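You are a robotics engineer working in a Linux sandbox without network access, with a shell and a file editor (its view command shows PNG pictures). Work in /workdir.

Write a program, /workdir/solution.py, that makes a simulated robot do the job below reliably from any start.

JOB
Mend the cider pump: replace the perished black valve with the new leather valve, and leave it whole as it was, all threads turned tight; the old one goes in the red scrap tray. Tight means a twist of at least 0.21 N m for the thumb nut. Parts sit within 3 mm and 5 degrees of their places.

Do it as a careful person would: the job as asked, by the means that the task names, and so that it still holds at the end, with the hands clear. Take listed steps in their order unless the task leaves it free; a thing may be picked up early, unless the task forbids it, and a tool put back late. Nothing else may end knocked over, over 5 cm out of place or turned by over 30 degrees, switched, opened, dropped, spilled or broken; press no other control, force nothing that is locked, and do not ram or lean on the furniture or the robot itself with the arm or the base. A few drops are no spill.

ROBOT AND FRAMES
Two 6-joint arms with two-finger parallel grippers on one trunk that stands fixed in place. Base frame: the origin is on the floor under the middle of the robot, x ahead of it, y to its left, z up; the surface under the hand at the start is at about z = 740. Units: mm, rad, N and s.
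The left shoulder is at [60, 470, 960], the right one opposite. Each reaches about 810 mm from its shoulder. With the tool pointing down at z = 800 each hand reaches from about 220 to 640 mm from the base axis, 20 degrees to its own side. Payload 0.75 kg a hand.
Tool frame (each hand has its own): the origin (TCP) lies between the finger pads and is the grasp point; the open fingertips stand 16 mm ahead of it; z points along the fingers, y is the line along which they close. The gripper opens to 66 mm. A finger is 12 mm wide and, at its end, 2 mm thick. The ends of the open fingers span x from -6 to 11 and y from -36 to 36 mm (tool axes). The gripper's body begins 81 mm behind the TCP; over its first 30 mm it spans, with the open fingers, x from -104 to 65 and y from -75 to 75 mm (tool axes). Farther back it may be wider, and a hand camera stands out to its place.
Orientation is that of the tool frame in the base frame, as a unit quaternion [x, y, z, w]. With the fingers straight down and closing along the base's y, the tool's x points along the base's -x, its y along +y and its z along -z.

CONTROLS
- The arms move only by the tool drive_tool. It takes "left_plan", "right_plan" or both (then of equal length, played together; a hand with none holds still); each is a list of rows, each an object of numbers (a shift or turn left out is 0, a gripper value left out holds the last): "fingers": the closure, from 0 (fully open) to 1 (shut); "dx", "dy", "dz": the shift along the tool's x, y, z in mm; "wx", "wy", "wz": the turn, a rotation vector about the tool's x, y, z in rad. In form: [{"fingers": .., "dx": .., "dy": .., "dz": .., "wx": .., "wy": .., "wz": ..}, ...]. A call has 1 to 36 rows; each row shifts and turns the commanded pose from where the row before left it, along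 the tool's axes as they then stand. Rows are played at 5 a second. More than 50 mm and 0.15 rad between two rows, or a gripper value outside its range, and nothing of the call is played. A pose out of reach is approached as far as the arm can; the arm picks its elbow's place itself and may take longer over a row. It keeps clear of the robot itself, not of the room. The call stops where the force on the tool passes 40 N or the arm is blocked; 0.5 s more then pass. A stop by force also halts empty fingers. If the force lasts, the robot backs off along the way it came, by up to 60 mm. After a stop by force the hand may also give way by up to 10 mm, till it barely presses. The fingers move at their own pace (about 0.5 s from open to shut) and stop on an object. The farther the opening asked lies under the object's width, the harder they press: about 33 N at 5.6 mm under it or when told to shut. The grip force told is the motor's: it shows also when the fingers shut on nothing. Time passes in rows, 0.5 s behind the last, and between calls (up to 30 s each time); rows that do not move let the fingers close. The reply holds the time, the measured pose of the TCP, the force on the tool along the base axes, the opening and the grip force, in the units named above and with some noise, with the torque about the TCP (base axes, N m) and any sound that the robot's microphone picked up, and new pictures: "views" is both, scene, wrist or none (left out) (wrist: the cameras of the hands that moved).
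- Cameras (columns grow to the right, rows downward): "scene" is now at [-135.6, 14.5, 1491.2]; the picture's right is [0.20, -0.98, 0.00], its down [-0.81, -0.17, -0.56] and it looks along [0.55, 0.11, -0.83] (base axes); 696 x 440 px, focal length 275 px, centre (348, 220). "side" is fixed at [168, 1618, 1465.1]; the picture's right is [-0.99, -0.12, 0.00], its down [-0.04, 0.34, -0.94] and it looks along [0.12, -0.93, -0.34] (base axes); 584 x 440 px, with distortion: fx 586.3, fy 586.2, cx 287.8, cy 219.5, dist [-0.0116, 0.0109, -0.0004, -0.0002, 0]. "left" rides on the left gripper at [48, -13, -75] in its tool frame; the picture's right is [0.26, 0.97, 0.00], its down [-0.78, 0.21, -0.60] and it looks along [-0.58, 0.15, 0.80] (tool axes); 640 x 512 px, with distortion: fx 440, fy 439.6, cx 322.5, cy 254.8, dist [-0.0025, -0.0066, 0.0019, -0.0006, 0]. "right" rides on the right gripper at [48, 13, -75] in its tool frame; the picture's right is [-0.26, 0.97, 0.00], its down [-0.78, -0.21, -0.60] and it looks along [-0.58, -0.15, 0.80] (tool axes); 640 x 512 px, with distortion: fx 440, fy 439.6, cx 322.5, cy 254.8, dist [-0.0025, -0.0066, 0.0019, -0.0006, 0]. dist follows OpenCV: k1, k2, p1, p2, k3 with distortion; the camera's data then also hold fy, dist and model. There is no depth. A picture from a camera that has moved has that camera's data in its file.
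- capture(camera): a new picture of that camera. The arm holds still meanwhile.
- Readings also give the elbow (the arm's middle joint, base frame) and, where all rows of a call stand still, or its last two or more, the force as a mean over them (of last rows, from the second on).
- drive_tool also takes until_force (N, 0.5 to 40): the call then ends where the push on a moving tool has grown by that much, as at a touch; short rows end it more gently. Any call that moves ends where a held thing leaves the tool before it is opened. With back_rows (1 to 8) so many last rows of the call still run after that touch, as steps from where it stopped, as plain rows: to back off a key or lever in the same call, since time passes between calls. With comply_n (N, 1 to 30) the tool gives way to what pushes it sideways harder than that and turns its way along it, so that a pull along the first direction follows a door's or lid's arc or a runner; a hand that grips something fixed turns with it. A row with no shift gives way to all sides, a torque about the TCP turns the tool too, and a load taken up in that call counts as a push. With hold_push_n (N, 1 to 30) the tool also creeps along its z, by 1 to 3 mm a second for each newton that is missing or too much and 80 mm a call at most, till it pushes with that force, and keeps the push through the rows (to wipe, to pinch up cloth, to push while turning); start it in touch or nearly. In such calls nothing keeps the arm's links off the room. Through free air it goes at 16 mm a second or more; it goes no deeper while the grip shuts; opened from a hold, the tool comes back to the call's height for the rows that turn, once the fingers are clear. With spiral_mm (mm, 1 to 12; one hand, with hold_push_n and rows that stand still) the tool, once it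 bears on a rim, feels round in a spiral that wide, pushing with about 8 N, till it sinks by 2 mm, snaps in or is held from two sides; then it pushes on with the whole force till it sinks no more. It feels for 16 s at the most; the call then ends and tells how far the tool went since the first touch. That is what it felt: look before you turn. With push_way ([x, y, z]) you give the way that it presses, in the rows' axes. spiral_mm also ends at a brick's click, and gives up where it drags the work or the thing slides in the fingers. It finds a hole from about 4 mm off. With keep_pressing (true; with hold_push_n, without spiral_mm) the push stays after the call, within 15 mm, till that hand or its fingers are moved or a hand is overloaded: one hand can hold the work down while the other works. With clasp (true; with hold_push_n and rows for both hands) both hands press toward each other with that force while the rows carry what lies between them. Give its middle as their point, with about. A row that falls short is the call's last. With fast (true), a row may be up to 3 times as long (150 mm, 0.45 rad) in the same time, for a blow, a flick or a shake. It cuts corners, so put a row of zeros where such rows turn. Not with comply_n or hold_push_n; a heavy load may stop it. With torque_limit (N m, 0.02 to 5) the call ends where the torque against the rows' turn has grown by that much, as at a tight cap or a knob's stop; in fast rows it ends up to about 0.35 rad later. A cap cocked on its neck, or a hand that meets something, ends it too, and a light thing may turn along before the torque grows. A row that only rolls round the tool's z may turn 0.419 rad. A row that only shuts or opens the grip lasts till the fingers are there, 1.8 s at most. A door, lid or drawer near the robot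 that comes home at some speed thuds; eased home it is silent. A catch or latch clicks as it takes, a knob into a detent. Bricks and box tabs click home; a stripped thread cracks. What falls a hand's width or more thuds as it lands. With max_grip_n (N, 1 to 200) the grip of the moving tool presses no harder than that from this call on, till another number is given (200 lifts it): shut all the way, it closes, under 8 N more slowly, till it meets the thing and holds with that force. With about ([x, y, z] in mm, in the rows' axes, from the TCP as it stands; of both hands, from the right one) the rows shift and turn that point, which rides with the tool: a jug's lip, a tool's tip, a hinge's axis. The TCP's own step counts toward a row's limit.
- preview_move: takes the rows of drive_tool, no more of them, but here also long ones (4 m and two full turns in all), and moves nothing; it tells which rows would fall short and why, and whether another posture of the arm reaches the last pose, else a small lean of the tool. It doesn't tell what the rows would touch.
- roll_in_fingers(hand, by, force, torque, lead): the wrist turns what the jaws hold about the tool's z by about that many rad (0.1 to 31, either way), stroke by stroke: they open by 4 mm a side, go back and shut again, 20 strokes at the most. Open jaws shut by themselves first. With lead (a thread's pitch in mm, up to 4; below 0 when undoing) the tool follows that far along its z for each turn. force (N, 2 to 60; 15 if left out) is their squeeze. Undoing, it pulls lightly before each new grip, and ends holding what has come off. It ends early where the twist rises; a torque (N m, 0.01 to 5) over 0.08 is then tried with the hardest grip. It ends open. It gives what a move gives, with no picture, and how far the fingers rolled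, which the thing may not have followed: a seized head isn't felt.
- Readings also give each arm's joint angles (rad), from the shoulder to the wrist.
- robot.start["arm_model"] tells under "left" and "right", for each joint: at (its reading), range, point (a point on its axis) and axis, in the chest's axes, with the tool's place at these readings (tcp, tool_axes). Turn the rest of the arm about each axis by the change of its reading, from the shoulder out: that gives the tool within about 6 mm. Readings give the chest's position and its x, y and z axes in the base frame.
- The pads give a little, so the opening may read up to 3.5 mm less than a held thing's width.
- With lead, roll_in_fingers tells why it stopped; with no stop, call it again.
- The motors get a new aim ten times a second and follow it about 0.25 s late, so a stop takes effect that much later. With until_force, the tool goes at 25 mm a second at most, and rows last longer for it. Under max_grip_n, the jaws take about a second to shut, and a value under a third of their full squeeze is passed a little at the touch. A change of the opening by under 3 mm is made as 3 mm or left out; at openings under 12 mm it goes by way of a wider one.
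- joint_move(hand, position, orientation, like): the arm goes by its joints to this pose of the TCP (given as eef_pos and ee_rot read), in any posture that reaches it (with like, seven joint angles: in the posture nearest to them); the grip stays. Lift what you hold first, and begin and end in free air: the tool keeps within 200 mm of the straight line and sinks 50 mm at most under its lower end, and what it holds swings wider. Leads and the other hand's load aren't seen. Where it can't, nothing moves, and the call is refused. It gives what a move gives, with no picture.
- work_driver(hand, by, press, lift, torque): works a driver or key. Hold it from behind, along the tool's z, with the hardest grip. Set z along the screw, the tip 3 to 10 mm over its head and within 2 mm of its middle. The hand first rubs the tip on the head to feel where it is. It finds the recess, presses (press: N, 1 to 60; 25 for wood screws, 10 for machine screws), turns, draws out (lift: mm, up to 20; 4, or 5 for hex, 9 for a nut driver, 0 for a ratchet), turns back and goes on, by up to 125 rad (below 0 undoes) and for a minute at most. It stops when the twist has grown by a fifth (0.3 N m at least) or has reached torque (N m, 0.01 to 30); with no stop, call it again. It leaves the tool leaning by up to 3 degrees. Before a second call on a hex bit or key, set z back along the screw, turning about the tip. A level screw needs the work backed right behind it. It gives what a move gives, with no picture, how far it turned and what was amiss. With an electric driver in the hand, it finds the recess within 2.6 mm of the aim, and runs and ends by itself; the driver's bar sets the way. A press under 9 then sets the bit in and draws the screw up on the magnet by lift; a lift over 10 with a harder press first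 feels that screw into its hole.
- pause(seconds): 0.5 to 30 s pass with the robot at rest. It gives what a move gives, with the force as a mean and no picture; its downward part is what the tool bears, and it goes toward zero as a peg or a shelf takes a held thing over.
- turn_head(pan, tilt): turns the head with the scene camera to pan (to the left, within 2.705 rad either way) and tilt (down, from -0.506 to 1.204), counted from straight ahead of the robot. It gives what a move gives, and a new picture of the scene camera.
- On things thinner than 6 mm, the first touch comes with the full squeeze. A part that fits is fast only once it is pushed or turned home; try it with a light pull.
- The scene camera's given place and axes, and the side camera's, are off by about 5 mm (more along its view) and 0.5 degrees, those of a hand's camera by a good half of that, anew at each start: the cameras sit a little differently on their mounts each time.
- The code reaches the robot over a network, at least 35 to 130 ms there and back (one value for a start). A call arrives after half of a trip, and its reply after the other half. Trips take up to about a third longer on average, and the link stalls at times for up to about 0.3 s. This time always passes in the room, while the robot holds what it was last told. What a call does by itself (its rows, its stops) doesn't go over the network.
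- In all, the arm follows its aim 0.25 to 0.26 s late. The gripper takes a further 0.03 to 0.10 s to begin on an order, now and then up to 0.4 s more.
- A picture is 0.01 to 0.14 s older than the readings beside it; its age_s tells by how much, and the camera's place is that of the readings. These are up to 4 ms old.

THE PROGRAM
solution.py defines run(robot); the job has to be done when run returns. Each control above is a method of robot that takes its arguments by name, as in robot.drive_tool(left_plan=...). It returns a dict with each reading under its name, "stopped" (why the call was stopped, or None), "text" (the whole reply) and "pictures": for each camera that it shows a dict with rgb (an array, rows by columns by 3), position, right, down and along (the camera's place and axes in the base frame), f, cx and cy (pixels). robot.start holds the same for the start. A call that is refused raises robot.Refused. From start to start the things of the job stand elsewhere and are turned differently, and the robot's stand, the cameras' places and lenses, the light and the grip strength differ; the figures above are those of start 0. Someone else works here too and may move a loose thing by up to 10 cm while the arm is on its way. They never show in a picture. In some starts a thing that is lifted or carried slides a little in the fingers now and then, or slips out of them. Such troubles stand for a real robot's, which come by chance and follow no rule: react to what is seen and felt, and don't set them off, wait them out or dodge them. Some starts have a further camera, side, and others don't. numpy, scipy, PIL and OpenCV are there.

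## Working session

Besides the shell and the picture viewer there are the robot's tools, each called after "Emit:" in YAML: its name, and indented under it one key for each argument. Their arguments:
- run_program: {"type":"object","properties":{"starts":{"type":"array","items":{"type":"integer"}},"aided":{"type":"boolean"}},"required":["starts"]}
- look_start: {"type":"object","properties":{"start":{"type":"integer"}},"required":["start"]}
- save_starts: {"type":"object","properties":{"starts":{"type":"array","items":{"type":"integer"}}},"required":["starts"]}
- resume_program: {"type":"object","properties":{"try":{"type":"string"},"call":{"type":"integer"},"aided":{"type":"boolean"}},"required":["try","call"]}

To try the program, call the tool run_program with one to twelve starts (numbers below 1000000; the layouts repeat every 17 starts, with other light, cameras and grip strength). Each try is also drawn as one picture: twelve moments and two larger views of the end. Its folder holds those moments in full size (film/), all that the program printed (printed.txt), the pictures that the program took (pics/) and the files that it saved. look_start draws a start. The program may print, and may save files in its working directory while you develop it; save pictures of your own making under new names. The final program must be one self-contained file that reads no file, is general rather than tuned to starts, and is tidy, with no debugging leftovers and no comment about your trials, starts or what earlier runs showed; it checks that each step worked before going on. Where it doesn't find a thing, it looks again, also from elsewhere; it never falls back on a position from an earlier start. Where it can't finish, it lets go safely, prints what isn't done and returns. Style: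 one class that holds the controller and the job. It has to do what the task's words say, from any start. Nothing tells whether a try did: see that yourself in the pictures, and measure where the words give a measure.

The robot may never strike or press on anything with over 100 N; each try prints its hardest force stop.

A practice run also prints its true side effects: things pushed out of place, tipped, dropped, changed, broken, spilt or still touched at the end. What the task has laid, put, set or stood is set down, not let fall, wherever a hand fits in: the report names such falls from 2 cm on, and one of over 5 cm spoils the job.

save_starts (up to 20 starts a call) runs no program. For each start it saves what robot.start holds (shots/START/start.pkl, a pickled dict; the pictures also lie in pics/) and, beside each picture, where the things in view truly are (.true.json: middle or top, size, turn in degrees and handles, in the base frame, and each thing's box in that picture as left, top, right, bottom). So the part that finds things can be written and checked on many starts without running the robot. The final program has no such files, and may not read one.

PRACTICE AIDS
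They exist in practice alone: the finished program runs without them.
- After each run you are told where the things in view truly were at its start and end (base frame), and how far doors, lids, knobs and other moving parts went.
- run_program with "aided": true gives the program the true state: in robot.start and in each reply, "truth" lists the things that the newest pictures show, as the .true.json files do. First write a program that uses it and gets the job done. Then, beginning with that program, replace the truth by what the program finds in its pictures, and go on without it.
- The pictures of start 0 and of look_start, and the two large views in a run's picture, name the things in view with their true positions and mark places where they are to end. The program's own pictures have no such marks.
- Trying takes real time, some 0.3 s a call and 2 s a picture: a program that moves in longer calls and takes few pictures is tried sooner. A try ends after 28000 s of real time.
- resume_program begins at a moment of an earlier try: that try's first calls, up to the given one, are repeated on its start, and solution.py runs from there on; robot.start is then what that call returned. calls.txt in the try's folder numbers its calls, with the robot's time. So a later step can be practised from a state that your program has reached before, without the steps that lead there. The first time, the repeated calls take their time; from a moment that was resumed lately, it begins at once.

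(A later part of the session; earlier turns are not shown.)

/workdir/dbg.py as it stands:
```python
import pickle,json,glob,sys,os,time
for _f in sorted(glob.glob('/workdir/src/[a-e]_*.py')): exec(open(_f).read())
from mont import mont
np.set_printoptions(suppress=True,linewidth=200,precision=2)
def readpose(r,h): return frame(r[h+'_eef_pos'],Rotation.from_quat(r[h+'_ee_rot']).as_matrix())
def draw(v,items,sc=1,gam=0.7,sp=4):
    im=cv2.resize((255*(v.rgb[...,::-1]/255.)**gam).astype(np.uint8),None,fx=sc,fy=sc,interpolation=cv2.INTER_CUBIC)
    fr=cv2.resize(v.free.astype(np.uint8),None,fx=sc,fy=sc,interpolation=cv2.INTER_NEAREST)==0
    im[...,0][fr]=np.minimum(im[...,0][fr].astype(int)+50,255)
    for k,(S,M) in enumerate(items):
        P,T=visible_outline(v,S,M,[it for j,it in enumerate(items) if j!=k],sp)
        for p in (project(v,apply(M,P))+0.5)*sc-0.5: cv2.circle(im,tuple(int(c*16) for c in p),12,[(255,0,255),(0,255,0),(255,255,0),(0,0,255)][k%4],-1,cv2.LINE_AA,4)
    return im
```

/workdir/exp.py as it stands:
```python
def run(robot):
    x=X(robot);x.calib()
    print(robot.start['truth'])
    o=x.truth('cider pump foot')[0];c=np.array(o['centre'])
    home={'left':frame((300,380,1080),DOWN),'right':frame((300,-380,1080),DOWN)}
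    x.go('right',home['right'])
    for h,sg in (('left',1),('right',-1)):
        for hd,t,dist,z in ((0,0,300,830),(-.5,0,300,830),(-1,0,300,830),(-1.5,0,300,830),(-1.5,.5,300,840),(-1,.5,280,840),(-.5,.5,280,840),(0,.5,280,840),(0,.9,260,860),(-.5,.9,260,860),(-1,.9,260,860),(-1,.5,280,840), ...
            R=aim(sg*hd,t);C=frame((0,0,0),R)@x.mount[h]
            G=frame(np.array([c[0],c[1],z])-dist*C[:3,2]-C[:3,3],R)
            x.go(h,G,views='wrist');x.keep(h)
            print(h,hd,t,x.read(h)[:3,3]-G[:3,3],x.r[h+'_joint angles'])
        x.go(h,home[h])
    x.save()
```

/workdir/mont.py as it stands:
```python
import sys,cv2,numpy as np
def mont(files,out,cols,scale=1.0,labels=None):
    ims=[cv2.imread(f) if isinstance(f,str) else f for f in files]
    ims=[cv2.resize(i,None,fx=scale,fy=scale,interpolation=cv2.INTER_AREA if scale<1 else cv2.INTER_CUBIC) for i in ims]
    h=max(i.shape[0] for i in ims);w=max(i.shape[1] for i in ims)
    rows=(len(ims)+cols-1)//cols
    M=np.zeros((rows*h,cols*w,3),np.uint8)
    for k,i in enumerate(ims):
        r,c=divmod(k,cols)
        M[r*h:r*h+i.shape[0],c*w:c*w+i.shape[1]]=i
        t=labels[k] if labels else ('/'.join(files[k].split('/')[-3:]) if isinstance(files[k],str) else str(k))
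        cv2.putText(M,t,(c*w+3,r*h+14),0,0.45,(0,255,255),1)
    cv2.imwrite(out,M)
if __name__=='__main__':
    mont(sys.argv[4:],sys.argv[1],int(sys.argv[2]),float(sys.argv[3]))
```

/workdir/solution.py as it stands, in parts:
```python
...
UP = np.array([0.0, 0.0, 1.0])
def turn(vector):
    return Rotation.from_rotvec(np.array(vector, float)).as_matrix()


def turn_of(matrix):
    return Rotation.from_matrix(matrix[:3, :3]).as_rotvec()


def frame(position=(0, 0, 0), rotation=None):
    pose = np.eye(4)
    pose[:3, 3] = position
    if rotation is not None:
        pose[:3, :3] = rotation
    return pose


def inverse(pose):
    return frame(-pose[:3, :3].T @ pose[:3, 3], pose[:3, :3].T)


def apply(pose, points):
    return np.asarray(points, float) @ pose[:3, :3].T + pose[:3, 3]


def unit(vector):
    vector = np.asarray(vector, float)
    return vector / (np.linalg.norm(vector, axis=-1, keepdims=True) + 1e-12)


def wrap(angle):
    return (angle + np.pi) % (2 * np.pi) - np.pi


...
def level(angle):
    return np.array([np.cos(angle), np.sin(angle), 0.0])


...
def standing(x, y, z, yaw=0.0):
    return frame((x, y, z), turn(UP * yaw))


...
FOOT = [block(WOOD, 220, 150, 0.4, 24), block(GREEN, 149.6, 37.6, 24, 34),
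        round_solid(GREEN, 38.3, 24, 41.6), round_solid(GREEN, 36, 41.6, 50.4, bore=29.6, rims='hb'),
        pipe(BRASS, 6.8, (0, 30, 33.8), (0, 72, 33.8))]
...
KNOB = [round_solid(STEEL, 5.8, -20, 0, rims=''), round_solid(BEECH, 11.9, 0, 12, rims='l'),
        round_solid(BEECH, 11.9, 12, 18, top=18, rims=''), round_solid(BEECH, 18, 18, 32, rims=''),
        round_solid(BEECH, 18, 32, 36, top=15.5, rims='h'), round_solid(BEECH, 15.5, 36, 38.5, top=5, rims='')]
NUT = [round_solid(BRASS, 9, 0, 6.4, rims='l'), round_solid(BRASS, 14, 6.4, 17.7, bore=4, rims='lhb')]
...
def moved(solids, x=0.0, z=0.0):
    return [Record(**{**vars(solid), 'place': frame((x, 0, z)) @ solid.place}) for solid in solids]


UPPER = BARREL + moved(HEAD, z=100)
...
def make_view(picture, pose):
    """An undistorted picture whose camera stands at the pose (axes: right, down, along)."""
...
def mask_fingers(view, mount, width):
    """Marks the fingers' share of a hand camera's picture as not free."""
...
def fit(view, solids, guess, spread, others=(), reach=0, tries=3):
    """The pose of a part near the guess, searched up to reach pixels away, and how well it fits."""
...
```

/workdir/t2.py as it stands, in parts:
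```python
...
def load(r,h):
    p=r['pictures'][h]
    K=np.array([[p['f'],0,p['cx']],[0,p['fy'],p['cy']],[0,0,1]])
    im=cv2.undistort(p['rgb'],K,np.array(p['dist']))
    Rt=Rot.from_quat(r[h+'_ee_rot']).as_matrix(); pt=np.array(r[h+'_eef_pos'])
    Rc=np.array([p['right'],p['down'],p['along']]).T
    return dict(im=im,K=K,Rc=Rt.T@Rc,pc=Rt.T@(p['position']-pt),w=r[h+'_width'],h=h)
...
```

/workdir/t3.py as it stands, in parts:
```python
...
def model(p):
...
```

Emit:
run_program:
  starts: [0,1,10]
  aided: true

```text
start 0: the program ran to its end; ended at 47 s after 33 calls; force stops 0; side effects: none; picture: runs/005_start0/film.png
truly, at the start (base frame, mm): cider pump foot middle [391.0, 52.0, 822.0], turned -109.0 degrees; new leather valve middle [450.0, 390.0, 753.0], turned -90.0 degrees; copper barrel middle [391.0, 52.0, 836.0], turned -109.0 degrees; pump plunger middle [391.0, 52.0, 875.0], turned -109.0 degrees; pump head middle [374.0, 58.0, 899.0], turned -109.0 degrees; thumb nut middle [410.0, 107.0, 905.0], turned -109.0 degrees; thumb nut middle [372.0, -3.0, 905.0], turned -109.0 degrees; plunger grip middle [391.0, 52.0, 946.0], turned -109.0 degrees; red scrap tray top [457.0, -178.0, 744.0], turned -85.0 degrees; red scrap tray middle [457.0, -178.0, 752.0], turned -85.0 degrees
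truly, at the end (base frame, mm): cider pump foot middle [391.0, 52.0, 822.0], turned -109.0 degrees; new leather valve middle [450.0, 390.0, 753.0], turned -90.0 degrees; copper barrel middle [391.0, 52.0, 836.0], turned -109.0 degrees; pump plunger middle [391.0, 52.0, 875.0], turned -109.0 degrees; pump head middle [374.0, 58.0, 899.0], turned -109.0 degrees; thumb nut middle [410.0, 107.0, 905.0], turned -109.0 degrees; thumb nut middle [372.0, -3.0, 905.0], turned -109.0 degrees; plunger grip middle [391.0, 52.0, 946.0], turned -109.0 degrees; red scrap tray top [457.0, -178.0, 744.0], turned -85.0 degrees; red scrap tray middle [457.0, -178.0, 752.0], turned -85.0 degrees; white spares dish middle [450.0, 390.0, 746.0], turned -90.0 degrees; pump leaflet middle [680.0, 28.0, 873.0], turned -85.0 degrees
 'tilt': 0, 'foot_top_z': [740.0, 765.0]}]
left 0 0 [-0.58  2.73  2.22] [1.138, 0.499, 0.0, 1.079, -0.002, 1.569, 1.138]
left -0.5 0 [ 1.42 -5.15 -9.48] [1.084, 0.323, 0.0, 1.395, -0.002, 1.436, 0.586]
left -1 0 [-0.33  1.09  1.42] [0.949, 0.178, 0.0, 1.569, 0.005, 1.391, -0.049]
left -1.5 0 [-3.2   2.17  5.32] [0.799, 0.182, 0.0, 1.552, 0.009, 1.396, -0.703]
left -1.5 0.5 [ 2.2  -2.28 -3.93] [0.475, 0.021, 0.0, 2.128, 0.586, 0.826, -1.403]
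left -1 0.5 [ 1.13  0.43 -0.05] [0.916, -0.112, 0.0, 2.307, 0.086, 0.447, -0.138]
left -0.5 0.5 [-0.61  2.91  3.95] [1.312, 0.052, 0.0, 2.1, -0.579, 0.707, 1.201]
left 0 0.5 [1.34 0.29 0.25] [1.421, 0.426, 0.0, 1.557, -0.559, 1.138, 1.642]
left 0 0.9 [-0.12 -4.94  2.6 ] [1.543, 0.586, 0.0, 1.656, -1.019, 1.15, 2.124]
left -0.5 0.9 [-1.27  1.01 -6.8 ] [1.449, 0.257, 0.0, 2.327, -1.642, 0.696, 2.374]
left -1 0.9 [-3.49 -7.85  2.  ] [0.974, 0.066, 0.0, 2.599, -3.042, 0.421, 3.047]
left -1 0.5 [ -4.07  -5.47 -45.65] [0.97, 0.009, 0.0, 2.576, -3.051, 0.265, 3.053]
left -1 0.5 [ 0.06  0.83 -0.5 ] [0.929, -0.309, 0.0, 2.419, -3.063, -0.532, 3.011]
left -1 0.5 [-0.67  0.13  5.35] [0.922, -0.129, 0.0, 2.307, -3.06, -0.457, 2.998]
left -0.5 0 [  9.62  87.15 -66.28] [0.925, -0.103, 0.0, 2.244, -3.061, -0.531, 3.056]
right 0 0 [  4.96 -40.67   4.69] [1.175, 0.915, 0.0, 0.312, -0.002, 1.922, 1.171]
right -0.5 0 [ -1.04   1.37 -12.41] [1.171, 0.716, 0.0, 0.744, -0.007, 1.709, 0.675]
right -1 0 [ 1.16 -0.89  0.69] [1.065, 0.504, 0.0, 1.068, 0.003, 1.564, 0.068]
right -1.5 0 [-0.55 -1.22 -0.31] [0.942, 0.501, 0.0, 1.077, 0.005, 1.562, -0.559]
right -1.5 0.5 [0.64 1.72 2.74] [0.717, 0.175, 0.0, 1.888, 0.504, 0.782, -1.108]
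right -1 0.5 [-0.94 -0.64  3.28] [1.091, 0.131, 0.0, 1.983, -0.094, 0.527, 0.168]
right -0.5 0.5 [ 0.8  -1.96  3.08] [1.363, 0.337, 0.0, 1.681, -0.515, 0.841, 1.155]
right 0 0.5 [ 5.01 -1.58 -0.62] [1.438, 0.806, 0.0, 0.876, -0.504, 1.424, 1.518]
right 0 0.9 [-3.85  6.42  4.09] [1.555, 0.89, 0.0, 1.049, -0.932, 1.318, 1.859]
right -0.5 0.9 [ 1.98 -1.6  -9.51] [1.47, 0.473, 0.0, 1.918, -1.395, 0.723, 2.072]
right -1 0.9 [-0.72  0.61  2.19] [1.094, 0.239, 0.0, 2.299, -2.911, 0.305, 2.99]
right -1 0.5 [  0.06  -2.64 -42.12] [1.089, 0.188, 0.0, 2.253, -2.644, 0.106, 2.7]
right -1 0.5 [ 28.65  28.94 -59.96] [1.089, 0.171, 0.0, 2.25, -2.428, 0.072, 2.48]
right -1 0.5 [ -1.84  -4.64 -37.92] [1.089, 0.168, 0.0, 2.246, -2.318, 0.065, 2.37]
right -0.5 0 [   6.36  -98.43 -113.51] [1.089, 0.168, 0.0, 2.241, -2.189, 0.061, 2.251]

start 1: the program ran to its end; ended at 45 s after 33 calls; force stops 0; side effects: none; picture: runs/005_start1/film.png
truly, at the start (base frame, mm): cider pump foot middle [463.0, 55.0, 822.0], turned -62.0 degrees; new leather valve middle [503.0, 322.0, 753.0], turned -91.0 degrees; copper barrel middle [463.0, 55.0, 836.0], turned -62.0 degrees; pump plunger middle [463.0, 55.0, 875.0], turned -62.0 degrees; pump head middle [447.0, 46.0, 899.0], turned -62.0 degrees; thumb nut middle [435.0, 106.0, 905.0], turned -62.0 degrees; thumb nut middle [490.0, 4.0, 905.0], turned -62.0 degrees; plunger grip middle [463.0, 55.0, 946.0], turned -62.0 degrees; red scrap tray top [518.0, -224.0, 744.0], turned -88.0 degrees; red scrap tray middle [518.0, -224.0, 752.0], turned -88.0 degrees
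truly, at the end (base frame, mm): cider pump foot middle [463.0, 55.0, 822.0], turned -62.0 degrees; new leather valve middle [503.0, 322.0, 753.0], turned -91.0 degrees; copper barrel middle [463.0, 55.0, 836.0], turned -62.0 degrees; pump plunger middle [463.0, 55.0, 875.0], turned -62.0 degrees; pump head middle [447.0, 46.0, 899.0], turned -62.0 degrees; thumb nut middle [435.0, 106.0, 905.0], turned -62.0 degrees; thumb nut middle [490.0, 4.0, 905.0], turned -62.0 degrees; plunger grip middle [463.0, 55.0, 946.0], turned -62.0 degrees; red scrap tray top [518.0, -224.0, 744.0], turned -88.0 degrees; white spares dish middle [503.0, 322.0, 746.0], turned -91.0 degrees; red scrap tray middle [518.0, -224.0, 752.0], turned -88.0 degrees; pump leaflet middle [733.0, 119.0, 873.0], turned -97.0 degrees
0, 'tilt': 0, 'foot_top_z': [740.0, 765.0]}]
left 0 0 [-2.92  0.52 -1.14] [1.026, 0.621, 0.0, 0.843, 0.002, 1.679, 1.023]
left -0.5 0 [ 2.06 -3.8  -6.54] [0.948, 0.417, 0.0, 1.201, 0.0, 1.539, 0.456]
left -1 0 [1.92 1.37 0.66] [0.803, 0.3, 0.0, 1.356, 0.003, 1.482, -0.201]
left -1.5 0 [-2.85  2.55  7.46] [0.667, 0.34, 0.0, 1.274, 0.005, 1.511, -0.836]
left -1.5 0.5 [ 1.88 -1.46 -5.38] [0.346, 0.187, 0.0, 1.881, 0.562, 0.951, -1.457]
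left -1 0.5 [ 0.15 -0.61  1.34] [0.709, -0.021, 0.0, 2.171, 0.291, 0.524, -0.511]
left -0.5 0.5 [0.27 1.76 2.44] [1.124, 0.079, 0.0, 2.044, -0.494, 0.653, 0.965]
left 0 0.5 [ 0.67  0.04 -0.26] [1.29, 0.443, 0.0, 1.503, -0.545, 1.112, 1.503]
left 0 0.9 [ 0.66 -2.64  3.42] [1.41, 0.578, 0.0, 1.663, -1.075, 1.063, 2.079]
left -0.5 0.9 [ 0.89  1.76 -5.78] [1.232, 0.257, 0.0, 2.316, -1.834, 0.586, 2.382]
left -1 0.9 [-20.29 -27.45  -1.38] [0.883, 0.147, 0.0, 2.478, -2.997, 0.38, 3.046]
left -1 0.5 [-17.95 -20.91 -52.96] [0.857, 0.093, 0.0, 2.459, -3.058, 0.229, 3.037]
left -1 0.5 [ 11.46 -52.36 -71.7 ] [0.857, 0.077, 0.0, 2.457, -3.051, 0.201, 3.033]
left -1 0.5 [-19.25 -19.61 -47.36] [0.855, 0.065, 0.0, 2.445, -3.063, 0.162, 3.028]
left -0.5 0 [  -8.84   78.6  -124.74] [0.864, 0.052, 0.0, 2.41, -2.813, 0.087, 2.833]
right 0 0 [ -9.26 -76.48  14.36] [1.065, 0.909, 0.0, 0.281, -0.007, 1.953, 1.056]
right -0.5 0 [ -7.56 -10.15   8.76] [1.065, 0.93, 0.0, 0.258, -0.007, 1.955, 0.941]
right -1 0 [  1.35   1.16 -14.04] [0.958, 0.719, 0.0, 0.737, 0.002, 1.705, -0.045]
right -1.5 0 [-0.63 -1.75  7.86] [0.838, 0.716, 0.0, 0.67, 0.002, 1.745, -0.66]
right -1.5 0.5 [ 2.97  0.12 -4.54] [0.602, 0.347, 0.0, 1.658, 0.511, 0.885, -1.183]
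right -1 0.5 [-2.    2.33  1.48] [0.944, 0.244, 0.0, 1.829, 0.052, 0.564, -0.093]
right -0.5 0.5 [-1.32 -4.23  5.38] [1.227, 0.393, 0.0, 1.59, -0.473, 0.819, 0.995]
right 0 0.5 [ 1.99  1.44 -0.12] [1.328, 0.92, 0.0, 0.661, -0.489, 1.45, 1.353]
right 0 0.9 [ 5.46  2.86 14.29] [1.421, 0.925, 0.0, 0.962, -0.953, 1.257, 1.801]
right -0.5 0.9 [ -0.69  -2.27 -18.01] [1.307, 0.527, 0.0, 1.85, -1.443, 0.602, 1.967]
right -1 0.9 [-5.64  9.68 -0.21] [0.97, 0.342, 0.0, 2.136, -3.056, 0.236, 3.06]
right -1 0.5 [-4.   -3.67 -6.02] [0.932, 0.244, 0.0, 1.85, -3.053, -0.562, 3.004]
right -1 0.5 [19.07 17.31 -8.47] [0.932, 0.169, 0.0, 1.894, -3.065, -0.581, 3.014]
right -1 0.5 [-3.9  -4.97  5.98] [0.932, 0.218, 0.0, 1.85, -3.065, -0.576, 3.014]
right -0.5 0 [   4.44 -101.45  -72.84] [0.932, 0.22, 0.0, 1.847, -3.065, -0.576, 3.014]

start 10: the program ran to its end; ended at 46 s after 33 calls; force stops 0; side effects: none; picture: runs/005_start10/film.png
truly, at the start (base frame, mm): cider pump foot middle [357.0, -36.0, 822.0], turned -87.0 degrees; new leather valve middle [450.0, 340.0, 753.0], turned -90.0 degrees; copper barrel middle [357.0, -36.0, 836.0], turned -87.0 degrees; pump plunger middle [357.0, -36.0, 875.0], turned -87.0 degrees; pump head middle [339.0, -37.0, 899.0], turned -87.0 degrees; thumb nut middle [354.0, 22.0, 905.0], turned -87.0 degrees; thumb nut middle [360.0, -93.0, 905.0], turned -87.0 degrees; plunger grip middle [357.0, -35.0, 946.0], turned -87.0 degrees; red scrap tray top [471.0, -245.0, 744.0], turned -84.0 degrees; red scrap tray middle [471.0, -245.0, 752.0], turned -84.0 degrees
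truly, at the end (base frame, mm): cider pump foot middle [357.0, -36.0, 822.0], turned -87.0 degrees; new leather valve middle [450.0, 340.0, 753.0], turned -90.0 degrees; copper barrel middle [357.0, -36.0, 836.0], turned -87.0 degrees; pump plunger middle [357.0, -36.0, 875.0], turned -87.0 degrees; pump head middle [339.0, -37.0, 899.0], turned -87.0 degrees; thumb nut middle [354.0, 22.0, 905.0], turned -87.0 degrees; thumb nut middle [360.0, -93.0, 905.0], turned -87.0 degrees; plunger grip middle [357.0, -35.0, 946.0], turned -87.0 degrees; red scrap tray middle [471.0, -245.0, 752.0], turned -84.0 degrees; white spares dish middle [450.0, 340.0, 746.0], turned -90.0 degrees
-84.0, 'tilt': 0, 'foot_top_z': [740.0, 765.0]}]
left 0 0 [ 1.97 14.9   9.48] [1.26, 0.911, 0.0, 0.284, -0.002, 1.95, 1.253]
left -0.5 0 [-0.6  -2.6  -9.22] [1.236, 0.553, 0.0, 1.004, -0.002, 1.604, 0.74]
left -1 0 [ 0.88 -0.05  1.18] [1.121, 0.36, 0.0, 1.281, 0.007, 1.501, 0.12]
left -1.5 0 [-0.22  1.28 -0.52] [0.977, 0.339, 0.0, 1.319, 0.005, 1.482, -0.52]
left -1.5 0.5 [-0.45 -1.31  2.75] [0.735, 0.037, 0.0, 2.075, 0.534, 0.728, -1.131]
left -1 0.5 [2.68 2.4  5.66] [1.164, 0.012, 0.0, 2.133, -0.173, 0.494, 0.309]
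left -0.5 0.5 [-1.69  0.55 -2.04] [1.471, 0.281, 0.0, 1.785, -0.562, 0.859, 1.29]
left 0 0.5 [ 3.98 -0.38  0.06] [1.518, 0.726, 0.0, 1.021, -0.51, 1.395, 1.609]
left 0 0.9 [-3.9  -3.27  3.  ] [1.635, 0.846, 0.0, 1.148, -0.915, 1.349, 1.957]
left -0.5 0.9 [ 2.21  0.76 -9.1 ] [1.583, 0.443, 0.0, 1.997, -1.375, 0.796, 2.162]
left -1 0.9 [ 2.35 -1.79  3.  ] [1.187, 0.173, 0.0, 2.429, -2.756, 0.379, 2.909]
left -1 0.5 [  1.18   2.9  -37.34] [1.182, 0.077, 0.0, 2.356, -1.834, 0.115, 1.953]
left -1 0.5 [ 31.56 -29.55 -56.32] [1.182, 0.068, 0.0, 2.353, -1.613, 0.113, 1.737]
left -1 0.5 [  0.08   3.6  -32.84] [1.183, 0.061, 0.0, 2.339, -1.281, 0.115, 1.405]
left -0.5 0 [   9.3   101.7  -112.02] [1.185, 0.061, 0.0, 2.325, -1.117, 0.129, 1.258]
right 0 0 [ 0.57 -5.62 -1.27] [1.223, 0.508, 0.0, 1.044, -0.007, 1.595, 1.222]
right -0.5 0 [ 0.58  4.31 -7.57] [1.183, 0.316, 0.0, 1.368, -0.002, 1.478, 0.689]
right -1 0 [ 0.79 -0.39  0.93] [1.052, 0.145, 0.0, 1.583, 0.003, 1.41, 0.051]
right -1.5 0 [ 0.42  0.35 -0.27] [0.888, 0.143, 0.0, 1.59, 0.007, 1.403, -0.613]
right -1.5 0.5 [ 0.19 -0.3   1.83] [0.552, -0.105, 0.0, 2.234, 0.581, 0.799, -1.328]
right -1 0.5 [0.86 0.2  2.68] [1.08, -0.176, 0.0, 2.346, -0.106, 0.464, 0.18]
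right -0.5 0.5 [-0.53 -3.58 -1.52] [1.449, 0.07, 0.0, 2.072, -0.595, 0.777, 1.318]
right 0 0.5 [1.19 0.26 1.88] [1.513, 0.475, 0.0, 1.447, -0.531, 1.246, 1.688]
right 0 0.9 [-1.1   6.24  3.12] [1.639, 0.635, 0.0, 1.552, -0.963, 1.234, 2.126]
right -0.5 0.9 [-0.34 -2.48 -4.58] [1.602, 0.274, 0.0, 2.276, -1.468, 0.796, 2.318]
right -1 0.9 [0.34 3.63 1.42] [1.091, 0.026, 0.0, 2.656, -2.969, 0.447, 3.06]
right -1 0.5 [ -0.94  -3.   -39.02] [1.086, -0.103, 0.0, 2.578, -2.461, 0.089, 2.519]
right -1 0.5 [ 29.49  29.25 -57.4 ] [1.086, -0.117, 0.0, 2.578, -2.332, 0.077, 2.393]
right -1 0.5 [ -3.04  -4.3  -35.72] [1.084, -0.122, 0.0, 2.573, -2.164, 0.056, 2.215]
right -0.5 0 [   3.18 -105.69 -115.77] [1.086, -0.124, 0.0, 2.569, -1.958, 0.056, 2.023]
```

```bash
cd /workdir
cat > src/e_arm.py <<'E'

# ---------------------------------------------------------------- the arms

DOWN = np.diag([-1.0, 1.0, -1.0])
MOVING = [0, 1, 3, 4, 5, 6]


def aimed(way, lean):
    """The tool's axes when it leans from straight down toward the heading way, the jaws closing level."""
    return turn(UP * way) @ turn((0, -lean, 0)) @ DOWN


def make_arm(model, chest):
    """The six moving joints of an arm, as they stand at the model's readings, in the base frame."""
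    points = apply(chest, np.array(model['point'])[MOVING])
    return Record(at=np.array(model['at'])[MOVING], limits=np.array(model['range'])[MOVING], points=points,
                  axes=unit(np.array(model['axis'])[MOVING] @ chest[:3, :3].T), shoulder=points[1],
                  tool=chest @ frame(model['tcp'], Rotation.from_matrix(np.array(model['tool_axes']).T).as_matrix()))


def forward(arm, joints):
    """The tool's pose, the joints' points, and how the TCP shifts and the tool turns with each joint."""
    total, points, axes = np.eye(4), [], []
    turns = Rotation.from_rotvec(arm.axes * (joints - arm.at)[:, None]).as_matrix()
    for point, axis, rotation in zip(arm.points, arm.axes, turns):
        points.append(apply(total, point))
        axes.append(total[:3, :3] @ axis)
        total = total @ frame(point - rotation @ point, rotation)
    tool = total @ arm.tool
    return tool, np.array(points), np.hstack([np.cross(axes, tool[:3, 3] - points), axes]).T


def angle_about(axis, a, b):
    return np.arctan2(axis @ np.cross(a, b), a @ b - (a @ axis) * (b @ axis))


def solve(arm, pose):
    """The joints for a pose, elbow up and wrist bent forward; None if it is out of reach."""
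    shoulder, elbow, wrist = arm.points[1], arm.points[2], arm.points[4]
    goal = apply(pose @ inverse(arm.tool), wrist) - shoulder
    upper, fore = elbow - shoulder, wrist - elbow
    cosine = (goal @ goal - upper @ upper - fore @ fore) / (2 * np.linalg.norm(upper) * np.linalg.norm(fore))
    if abs(cosine) >= 1:
        return None
    change = np.zeros(6)
    change[2] = np.arccos(cosine) - angle_about(arm.axes[2], upper, fore)
    change[0] = angle_about(arm.axes[0], wrist - shoulder, goal)
    change[1] = angle_about(arm.axes[1], upper + turn(arm.axes[2] * change[2]) @ fore,
                            turn(-arm.axes[0] * change[0]) @ goal)
    rest = (turn(arm.axes[0] * change[0]) @ turn(arm.axes[1] * (change[1] + change[2]))).T
    rest = rest @ pose[:3, :3] @ arm.tool[:3, :3].T
    along, pointing = unit(fore), arm.tool[:3, 2]
    change[4] = np.arccos(np.clip(along @ rest @ pointing, -1, 1)) - angle_about(arm.axes[4], along, pointing)
    change[3] = angle_about(arm.axes[3], pointing, rest @ pointing)
    rest = (turn(arm.axes[3] * change[3]) @ turn(arm.axes[4] * change[4])).T @ rest
    change[5] = angle_about(arm.axes[5], arm.tool[:3, 0], rest @ arm.tool[:3, 0])
    return wrap(arm.at + change)


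def ease(arm, joints):
    """How far (rad) the joints are from their stops, a straight elbow and a straight wrist."""
    if joints is None:
        return -1.0
    return min(np.min(joints - arm.limits[:, 0]), np.min(arm.limits[:, 1] - joints),
               joints[2] - 0.27, joints[4] - 0.2)

E
cat > t6.py <<'E'
from dbg import *
PUMP=FOOT+moved(UPPER,z=46)+moved(KNOB,z=186)+moved(NUT,-58,156)+moved(NUT,58,156)
out={}
for run in sorted(glob.glob('runs/005_*')):
    L=pickle.load(open(run+'/log.pkl','rb'));s=L['start']
    o=[o for o in s['truth'] if o['name']=='cider pump foot'][0];W=standing(*o['centre'][:2],740,np.radians(o['yaw']))
    chest=frame(s['chest position'],np.array(s['chest axes']).T)
    for h in ('left','right'):
        arm=make_arm(s['arm_model'][h],chest);E=np.eye(3);D=[]
        for e in L['log']:
            if e['tag']!=h: continue
            r=e['r'];T=readpose(r,h);q=np.array(r[h+'_joint angles'])[MOVING]
            F,pts,J=forward(arm,q)
            v=make_view(r['pictures'][h],frame(T[:3,3],E@T[:3,:3])@L['mount'][h]);mask_fingers(v,L['mount'][h],r[h+'_width'])
            t=time.time();f=fit(v,PUMP,W,[30,30,30,.1,.1,.1],reach=60,tries=5)
            TT=W@inverse(f.pose)@v.pose@inverse(L['mount'][h])
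            err=np.r_[TT[:3,3]-T[:3,3],turn_of(TT@inverse(T))]
            qs=solve(arm,T)
            if f.quality>.55: E=TT[:3,:3]@T[:3,:3].T;D.append((q,J,err,T,pts,TT))
            if run[-1]=='0' and run[-2]=='t': print(h,'%.2f %d %.1fs'%(f.quality,f.count,time.time()-t),'fk',(F[:3,3]-T[:3,3]).round(1),'ik %.3f'%abs(qs-q).max(),'err',err[:3].round(1),np.degrees(err[3:]).round(1),'dq',np.degrees(np.linalg.solve(J,err)).round(1))
        out[run,h]=D
pickle.dump(out,open('errs.pkl','wb'))
E
python3 t6.py
```

```text
left 0.83 1082 0.6s fk [-0.3 -0.1 -0.2] ik 0.001 err [-1.6 -2.   3.3] [-1.4  1.   1. ] dq [-0.3 -0.5  0.1  1.5 -0.5  0.6]
left 0.81 1198 0.5s fk [-0.  -0.1  0.3] ik 0.002 err [-1.6 -2.5  3.5] [-1.1  1.   1. ] dq [-0.3 -0.2 -0.4  1.4  0.1  0.6]
left 0.83 1093 0.5s fk [ 0.4 -0.2 -0.1] ik 0.003 err [-1.3 -2.4  3.1] [-1.   0.7  1.3] dq [-0.2 -0.1 -0.4  1.1  0.1  0.9]
left 0.83 1140 0.5s fk [-0.2 -0.  -0.5] ik 0.002 err [-1.7 -1.8  2.5] [-0.9  0.1  1.3] dq [ 0.  -0.4  0.1  0.7 -0.2  1.2]
left 0.83 1036 0.5s fk [-0.5 -0.3 -0.4] ik 0.004 err [-0.3  1.4  3.4] [ 0.2 -0.1  1.9] dq [ 0.2 -1.   0.4 -0.8 -0.5  2.6]
left 0.79 1273 0.5s fk [-0.1 -0.5  0.3] ik 0.001 err [-3.6 -1.7  4.9] [-0.9  0.9  1.7] dq [ 0.6 -0.9 -0.1 -0.1  0.7  2.8]
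left 0.84 1224 0.5s fk [-0.2 -0.1 -0.4] ik 0.001 err [-5.5 -1.6  4.1] [-1.3  1.8  0.6] dq [ 0.  -0.9 -0.2  2.9 -0.1 -1. ]
left 0.82 1207 0.5s fk [-0.7 -0.5 -0.3] ik 0.002 err [-5.8 -1.2  3.3] [-1.7  1.6  0.1] dq [ 0.  -1.1  0.6  1.8 -1.1 -0. ]
left 0.77 1155 0.5s fk [-0.4 -0.1  0. ] ik 0.001 err [-7.6 -0.1  0.9] [-1.4  2.2 -0.2] dq [ 0.4 -1.3  0.9  1.8 -1.5  0.1]
left 0.70 1162 0.5s fk [-0.7 -0.2 -0.3] ik 0.004 err [-8.   2.7  0.2] [-0.5  2.4  0.3] dq [ 0.5 -1.4  0.7  2.5 -1.7 -0.6]
left 0.77 1187 0.5s fk [-0.4 -0.2 -0.1] ik 0.002 err [-6.7  3.7 -0.2] [0.4 2.1 1.7] dq [ 1.3 -1.5  0.5  4.  -2.4 -0.7]
left 0.78 1191 0.5s fk [ 0.2 -0.6  0.3] ik 0.003 err [-7.2  3.2  0.3] [0.6 2.  1.6] dq [ 1.4 -1.4  0.3  5.9 -2.7 -2.8]
left 0.79 1054 0.5s fk [-0.1 -0.3 -0.1] ik 3.145 err [-8.3  2.3  1.6] [0.4 1.7 1.6] dq [ 1.1 -1.   0.1 -0.8 -2.1  3.7]
left 0.81 1242 0.5s fk [-0.3 -0.6  0.3] ik 3.146 err [-8.2  2.7  1.7] [0.5 1.9 1.8] dq [ 0.9 -1.   0.1 -1.  -2.4  3.9]
left 0.80 1225 0.5s fk [ 0.  -0.2  0.1] ik 3.147 err [-7.9  2.1  2. ] [0.5 1.8 1.9] dq [ 0.9 -0.9  0.  -0.8 -2.2  3.8]
right 0.79 1012 0.5s fk [-0.7 -0.1 -0.8] ik 0.022 err [ 2.2 -4.4  3.7] [ 0.9  3.1 -3.9] dq [-1.5 -0.6  0.4  3.4  0.6  3.5]
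right 0.81 1125 0.5s fk [ 0.1 -0.5 -0. ] ik 0.005 err [ 1.2 -3.7  3.8] [ 0.8  3.3 -4.7] dq [-1.6 -0.1 -0.5  3.5  1.2  3.5]
right 0.80 1025 0.5s fk [-0.3  0.1 -0. ] ik 0.001 err [ 0.3 -3.6  3.5] [ 0.8  3.2 -4.9] dq [-1.5 -0.  -0.6  3.2  1.5  3.4]
right 0.78 917 0.5s fk [-0.2 -0.2 -0.2] ik 0.001 err [ 0.2 -3.2  3.4] [ 0.8  2.8 -4.7] dq [-1.3  0.2 -1.   2.7  1.7  3.4]
right 0.81 874 0.5s fk [ 0.2 -0.5 -0.2] ik 0.003 err [ 3.6 -5.6  5.6] [ 1.4  4.1 -5.3] dq [-1.8 -0.4 -0.2  2.4  1.8  3.5]
right 0.83 965 0.5s fk [-0.3 -0.4 -0.2] ik 0.002 err [ 1.2 -7.4  1.2] [ 1.7  4.4 -6. ] dq [-1.4 -0.8  0.5  3.9  1.   2.9]
right 0.78 1250 0.5s fk [ 0.3 -0.3 -0.4] ik 0.002 err [ 1.5 -8.3 -0.1] [ 1.8  4.1 -5.9] dq [-1.3 -0.9  0.4  4.   0.7  2.9]
right 0.80 1280 0.5s fk [-0.  -0.1  0.3] ik 0.002 err [ 1.1 -5.7  0.2] [ 2.1  3.5 -5.1] dq [-1.3 -0.8  0.2  3.7  0.7  3.5]
right 0.74 1185 0.5s fk [ 0.3 -0.1  0.2] ik 0.002 err [ 2.4 -8.  -2.8] [ 3.1  3.5 -5.1] dq [-1.  -0.8  0.2  3.9  0.6  3.6]
right 0.76 1190 0.5s fk [-0.1  0.3  0. ] ik 0.003 err [  6.  -11.5  -0.4] [ 2.6  3.9 -6.4] dq [-1.  -0.9  0.2  5.1  0.4  2.3]
right 0.79 847 0.4s fk [-0.3 -0.1 -0.3] ik 0.008 err [  8.9 -10.5   2.9] [ 2.5  4.6 -6.4] dq [-1.2 -1.2  0.8  3.4 -0.5  4.1]
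right 0.82 904 0.5s fk [-0.5  0.1 -0.1] ik 0.019 err [ 6.8 -9.3  2.4] [ 2.1  4.2 -6.2] dq [-1.2 -1.1  0.7  5.6 -0.6  1.2]
right 0.82 925 0.4s fk [-0.7 -0.3 -0.4] ik 0.011 err [ 6.7 -9.1  2.4] [ 2.1  4.1 -6.1] dq [-1.3 -1.1  0.7  7.  -0.6 -0.3]
right 0.80 934 0.4s fk [-0.3 -0.   0.1] ik 0.027 err [ 6.9 -9.2  2.6] [ 2.   4.2 -6.2] dq [-1.3 -1.1  0.6 11.5 -0.6 -4.8]
right 0.80 924 0.4s fk [-0.3 -0.  -0.3] ik 0.017 err [ 6.8 -9.5  2.4] [ 2.   4.2 -6.3] dq [-1.3 -1.1  0.7 13.4 -0.4 -6.6]
```

```bash
cd /workdir; cat > t7.py <<'E'
from dbg import *
from scipy.optimize import minimize
out=pickle.load(open('errs.pkl','rb'))
def skew(v): return np.array([[0,-v[2],v[1]],[v[2],0,-v[0]],[-v[1],v[0],0]])
def feats(q,J,T,pts):
    Z=np.zeros((3,3));R=T[:3,:3]
    base_t=np.vstack([np.eye(3),Z]);base_r=np.vstack([-skew(T[:3,3]-pts[1]),np.eye(3)])
    tool_t=np.vstack([R,Z]);tool_r=np.vstack([Z,R])
    com=[(pts[1]+pts[2])/2,(pts[2]+pts[4])/2,(pts[4]+T[:3,3])/2];m=[0.8,0.6,0.7]
    ax=J[3:].T;tau=np.zeros(6)
    for j,first in ((1,0),(2,1),(3,1),(4,2),(5,2)):
        for k in range(first,3): tau[j]+=ax[j]@np.cross(com[k]-pts[j],[0,0,-9.81*m[k]])/1000
    links=np.vstack([np.column_stack([unit(pts[2]-pts[1]),unit(pts[4]-pts[2])]),np.zeros((3,2))])
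    return dict(j123=J[:,:3],j456=J[:,3:],bt=base_t,br=base_r,tt=tool_t,tr=tool_r,g=J*tau,gs=J*np.tanh(tau/0.1),links=links,sc=np.hstack([J*np.sin(q),J*np.cos(q)]))
data=[]
for k,D in out.items():
    F=[feats(q,J,T,pts) for q,J,e,T,pts,TT in D]
    data.append(({n:np.vstack([f[n] for f in F]) for n in F[0]},np.concatenate([d[2] for d in D]),[d[1] for d in D]))
from scipy.linalg import block_diag
def cov(F,Js,names,lp):
    s=np.exp(lp);K=sum(F[n]@F[n].T*s[i]**2 for i,n in enumerate(names))
    return K+block_diag(*[np.diag([s[-4]**2]*3+[s[-3]**2]*3)+J@np.diag([s[-2]**2]*3+[s[-1]**2]*3)@J.T for J in Js])
init=dict(j123=.01,j456=.03,bt=2,br=.01,tt=1,tr=.005,g=.003,gs=.003,links=1,sc=.003)
for names in (['j123','j456','bt'],['j123','j456','bt','br','tt','tr'],['j123','j456','bt','br','tt','tr','g'],list(init)):
    def nll(lp):
        t=0
        for F,y,Js in data:
            K=cov(F,Js,names,lp);t+=np.linalg.slogdet(K)[1]+y@np.linalg.solve(K,y)
        return t/2
    r=minimize(nll,np.log([init[n] for n in names]+[.5,.002,.001,.003]),method='L-BFGS-B')
    res=[]
    for F,y,Js in data:
        Ki=np.linalg.inv(cov(F,Js,names,r.x));a=Ki@y
        for i in range(len(Js)): res.append(np.linalg.solve(Ki[6*i:6*i+6,6*i:6*i+6],a[6*i:6*i+6]))
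    res=np.array(res);print(round(r.fun),{n:round(float(v),4) for n,v in zip(names+['np','nr','nj123','nj456'],np.exp(r.x))},'\n  loo',res[:,:3].std(0),np.degrees(res[:,3:].std(0)),abs(res[:,:3]).max(),np.degrees(abs(res[:,3:]).max()))
for k,D in out.items(): print(k,len(D),np.degrees(np.median([np.linalg.solve(d[1],d[2]) for d in D[:8]],0)))
E
python3 t7.py
```

```text
-803 {'j123': 0.0085, 'j456': 0.037, 'bt': 4.9699, 'np': 1.2812, 'nr': 0.0072, 'nj123': 0.0016, 'nj456': 0.0} 
  loo [1.55 1.79 1.41] [0.36 0.36 0.46] 9.520517769627883 2.658596851821511
-913 {'j123': 0.006, 'j456': 0.0346, 'bt': 3.4586, 'br': 0.0086, 'tt': 1.9457, 'tr': 0.0068, 'np': 1.0356, 'nr': 0.0053, 'nj123': 0.0007, 'nj456': 0.0} 
  loo [1.03 1.44 1.13] [0.22 0.22 0.46] 8.150700012288924 2.7396276250920306
-913 {'j123': 0.0061, 'j456': 0.0346, 'bt': 3.5064, 'br': 0.0089, 'tt': 1.9242, 'tr': 0.0064, 'g': 0.0004, 'np': 1.0336, 'nr': 0.0053, 'nj123': 0.0007, 'nj456': 0.0} 
  loo [1.03 1.43 1.13] [0.22 0.22 0.46] 8.17847570911841 2.735694147534823
-922 {'j123': 0.005, 'j456': 0.0344, 'bt': 3.8334, 'br': 0.0089, 'tt': 1.7169, 'tr': 0.0065, 'g': 0.0, 'gs': 0.0, 'links': 0.0981, 'sc': 0.0024, 'np': 1.0392, 'nr': 0.005, 'nj123': 0.0001, 'nj456': 0.0} 
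  loo [0.98 1.4  1.14] [0.21 0.23 0.43] 8.255671041995168 2.768588068296953
('runs/005_start0', 'left') 15 [ 0.02 -0.66  0.    1.25 -0.15  0.78]
('runs/005_start0', 'right') 15 [-1.46 -0.52  0.01  3.45  1.12  3.42]
('runs/005_start1', 'left') 14 [-1.55 -1.6   1.07  5.36 -0.97  1.43]
('runs/005_start1', 'right') 13 [ 0.83 -0.72  0.57  0.15 -1.33 -0.41]
('runs/005_start10', 'left') 15 [ 0.54  0.05 -0.56 -0.87  0.23  1.  ]
('runs/005_start10', 'right') 15 [ 1.05  0.75 -1.08 -3.06  1.37  0.99]
```

```bash
cd /workdir; cat >> t7.py <<'E'
print('----')
keys=list(out)
for (F,y,Js),k in zip(data,keys):
    Ki=np.linalg.inv(cov(F,Js,names,r.x));a=Ki@y
    res=np.array([np.linalg.solve(Ki[6*i:6*i+6,6*i:6*i+6],a[6*i:6*i+6]) for i in range(len(Js))])
    print(k,np.linalg.norm(res[:,:3],axis=1).round(1),np.degrees(np.linalg.norm(res[:,3:],axis=1)).round(1))
    out[k]=[d for d,e in zip(out[k],res) if np.linalg.norm(e[:3])<4.5]
pickle.dump(out,open('errs2.pkl','wb'))
E
python3 t7.py | sed -n '/----/,$p'; sed 's/errs.pkl/errs2.pkl/' t7.py | sed '/----/,$d' > t8.py; python3 t8.py | head -8
```

```text
----
('runs/005_start0', 'left') [0.8 1.  1.3 1.2 1.6 1.1 0.7 1.2 1.2 1.8 1.2 1.6 1.2 1.2 1.4] [0.1 0.2 0.3 0.3 0.4 0.4 0.3 0.5 0.6 0.5 0.3 0.3 0.5 0.5 0.6]
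('runs/005_start0', 'right') [1.  0.5 0.4 1.1 2.1 1.2 0.7 0.5 1.3 1.1 0.7 0.7 0.5 0.3 0.5] [0.3 0.1 0.1 0.4 0.5 0.3 0.1 0.1 0.3 0.5 0.7 0.2 0.3 0.2 0.1]
('runs/005_start1', 'left') [3.  0.9 1.3 1.3 2.3 0.7 0.2 0.9 2.6 1.2 0.7 0.8 0.4 0.7] [0.5 0.1 0.2 0.2 0.4 0.1 0.1 0.3 0.6 0.5 0.2 0.2 0.2 0.3]
('runs/005_start1', 'right') [8.3 2.3 2.3 3.2 1.3 1.2 2.  4.8 4.6 5.4 1.4 1.1 0.8] [1.3 0.6 0.5 0.2 0.6 0.5 0.5 0.5 1.3 0.5 0.7 0.5 0.5]
('runs/005_start10', 'left') [0.8 0.8 0.9 1.1 0.8 1.9 1.3 1.5 3.2 8.5 1.8 0.7 1.  0.9 0.9] [0.2 0.1 0.2 0.2 0.3 0.3 0.3 0.6 1.  2.8 0.5 0.4 0.4 0.3 0.2]
('runs/005_start10', 'right') [0.5 1.5 1.2 0.8 2.5 0.7 0.9 1.6 2.1 2.7 0.9 0.3 0.5 0.5 0.5] [0.2 0.2 0.2 0.2 0.5 0.2 0.2 0.6 0.7 0.9 0.5 0.2 0.2 0.2 0.1]
-828 {'j123': 0.0095, 'j456': 0.0369, 'bt': 5.3851, 'np': 0.8766, 'nr': 0.0067, 'nj123': 0.0015, 'nj456': 0.0} 
  loo [1.32 1.3  1.04] [0.31 0.36 0.36] 4.469945680831394 1.2074111887898122
-1016 {'j123': 0.0063, 'j456': 0.0347, 'bt': 4.0171, 'br': 0.0086, 'tt': 2.1275, 'tr': 0.007, 'np': 0.6516, 'nr': 0.0039, 'nj123': 0.0, 'nj456': 0.0} 
  loo [0.71 0.95 0.6 ] [0.15 0.16 0.34] 2.9038956725473626 0.8715133229462483
-1019 {'j123': 0.0074, 'j456': 0.0347, 'bt': 4.2157, 'br': 0.0101, 'tt': 1.9811, 'tr': 0.0056, 'g': 0.0008, 'np': 0.6298, 'nr': 0.0038, 'nj123': 0.0, 'nj456': 0.0} 
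  loo [0.72 0.93 0.59] [0.14 0.16 0.34] 2.945223978780098 0.8641099177930737
-1044 {'j123': 0.0067, 'j456': 0.0345, 'bt': 5.1393, 'br': 0.0095, 'tt': 1.4907, 'tr': 0.006, 'g': 0.0, 'gs': 0.0, 'links': 1.2966, 'sc': 0.0029, 'np': 0.5587, 'nr': 0.0033, 'nj123': 0.0, 'nj456': 0.0} 
  loo [0.66 0.86 0.54] [0.15 0.18 0.3 ] 2.8269312904376265 0.9491380819079782
```

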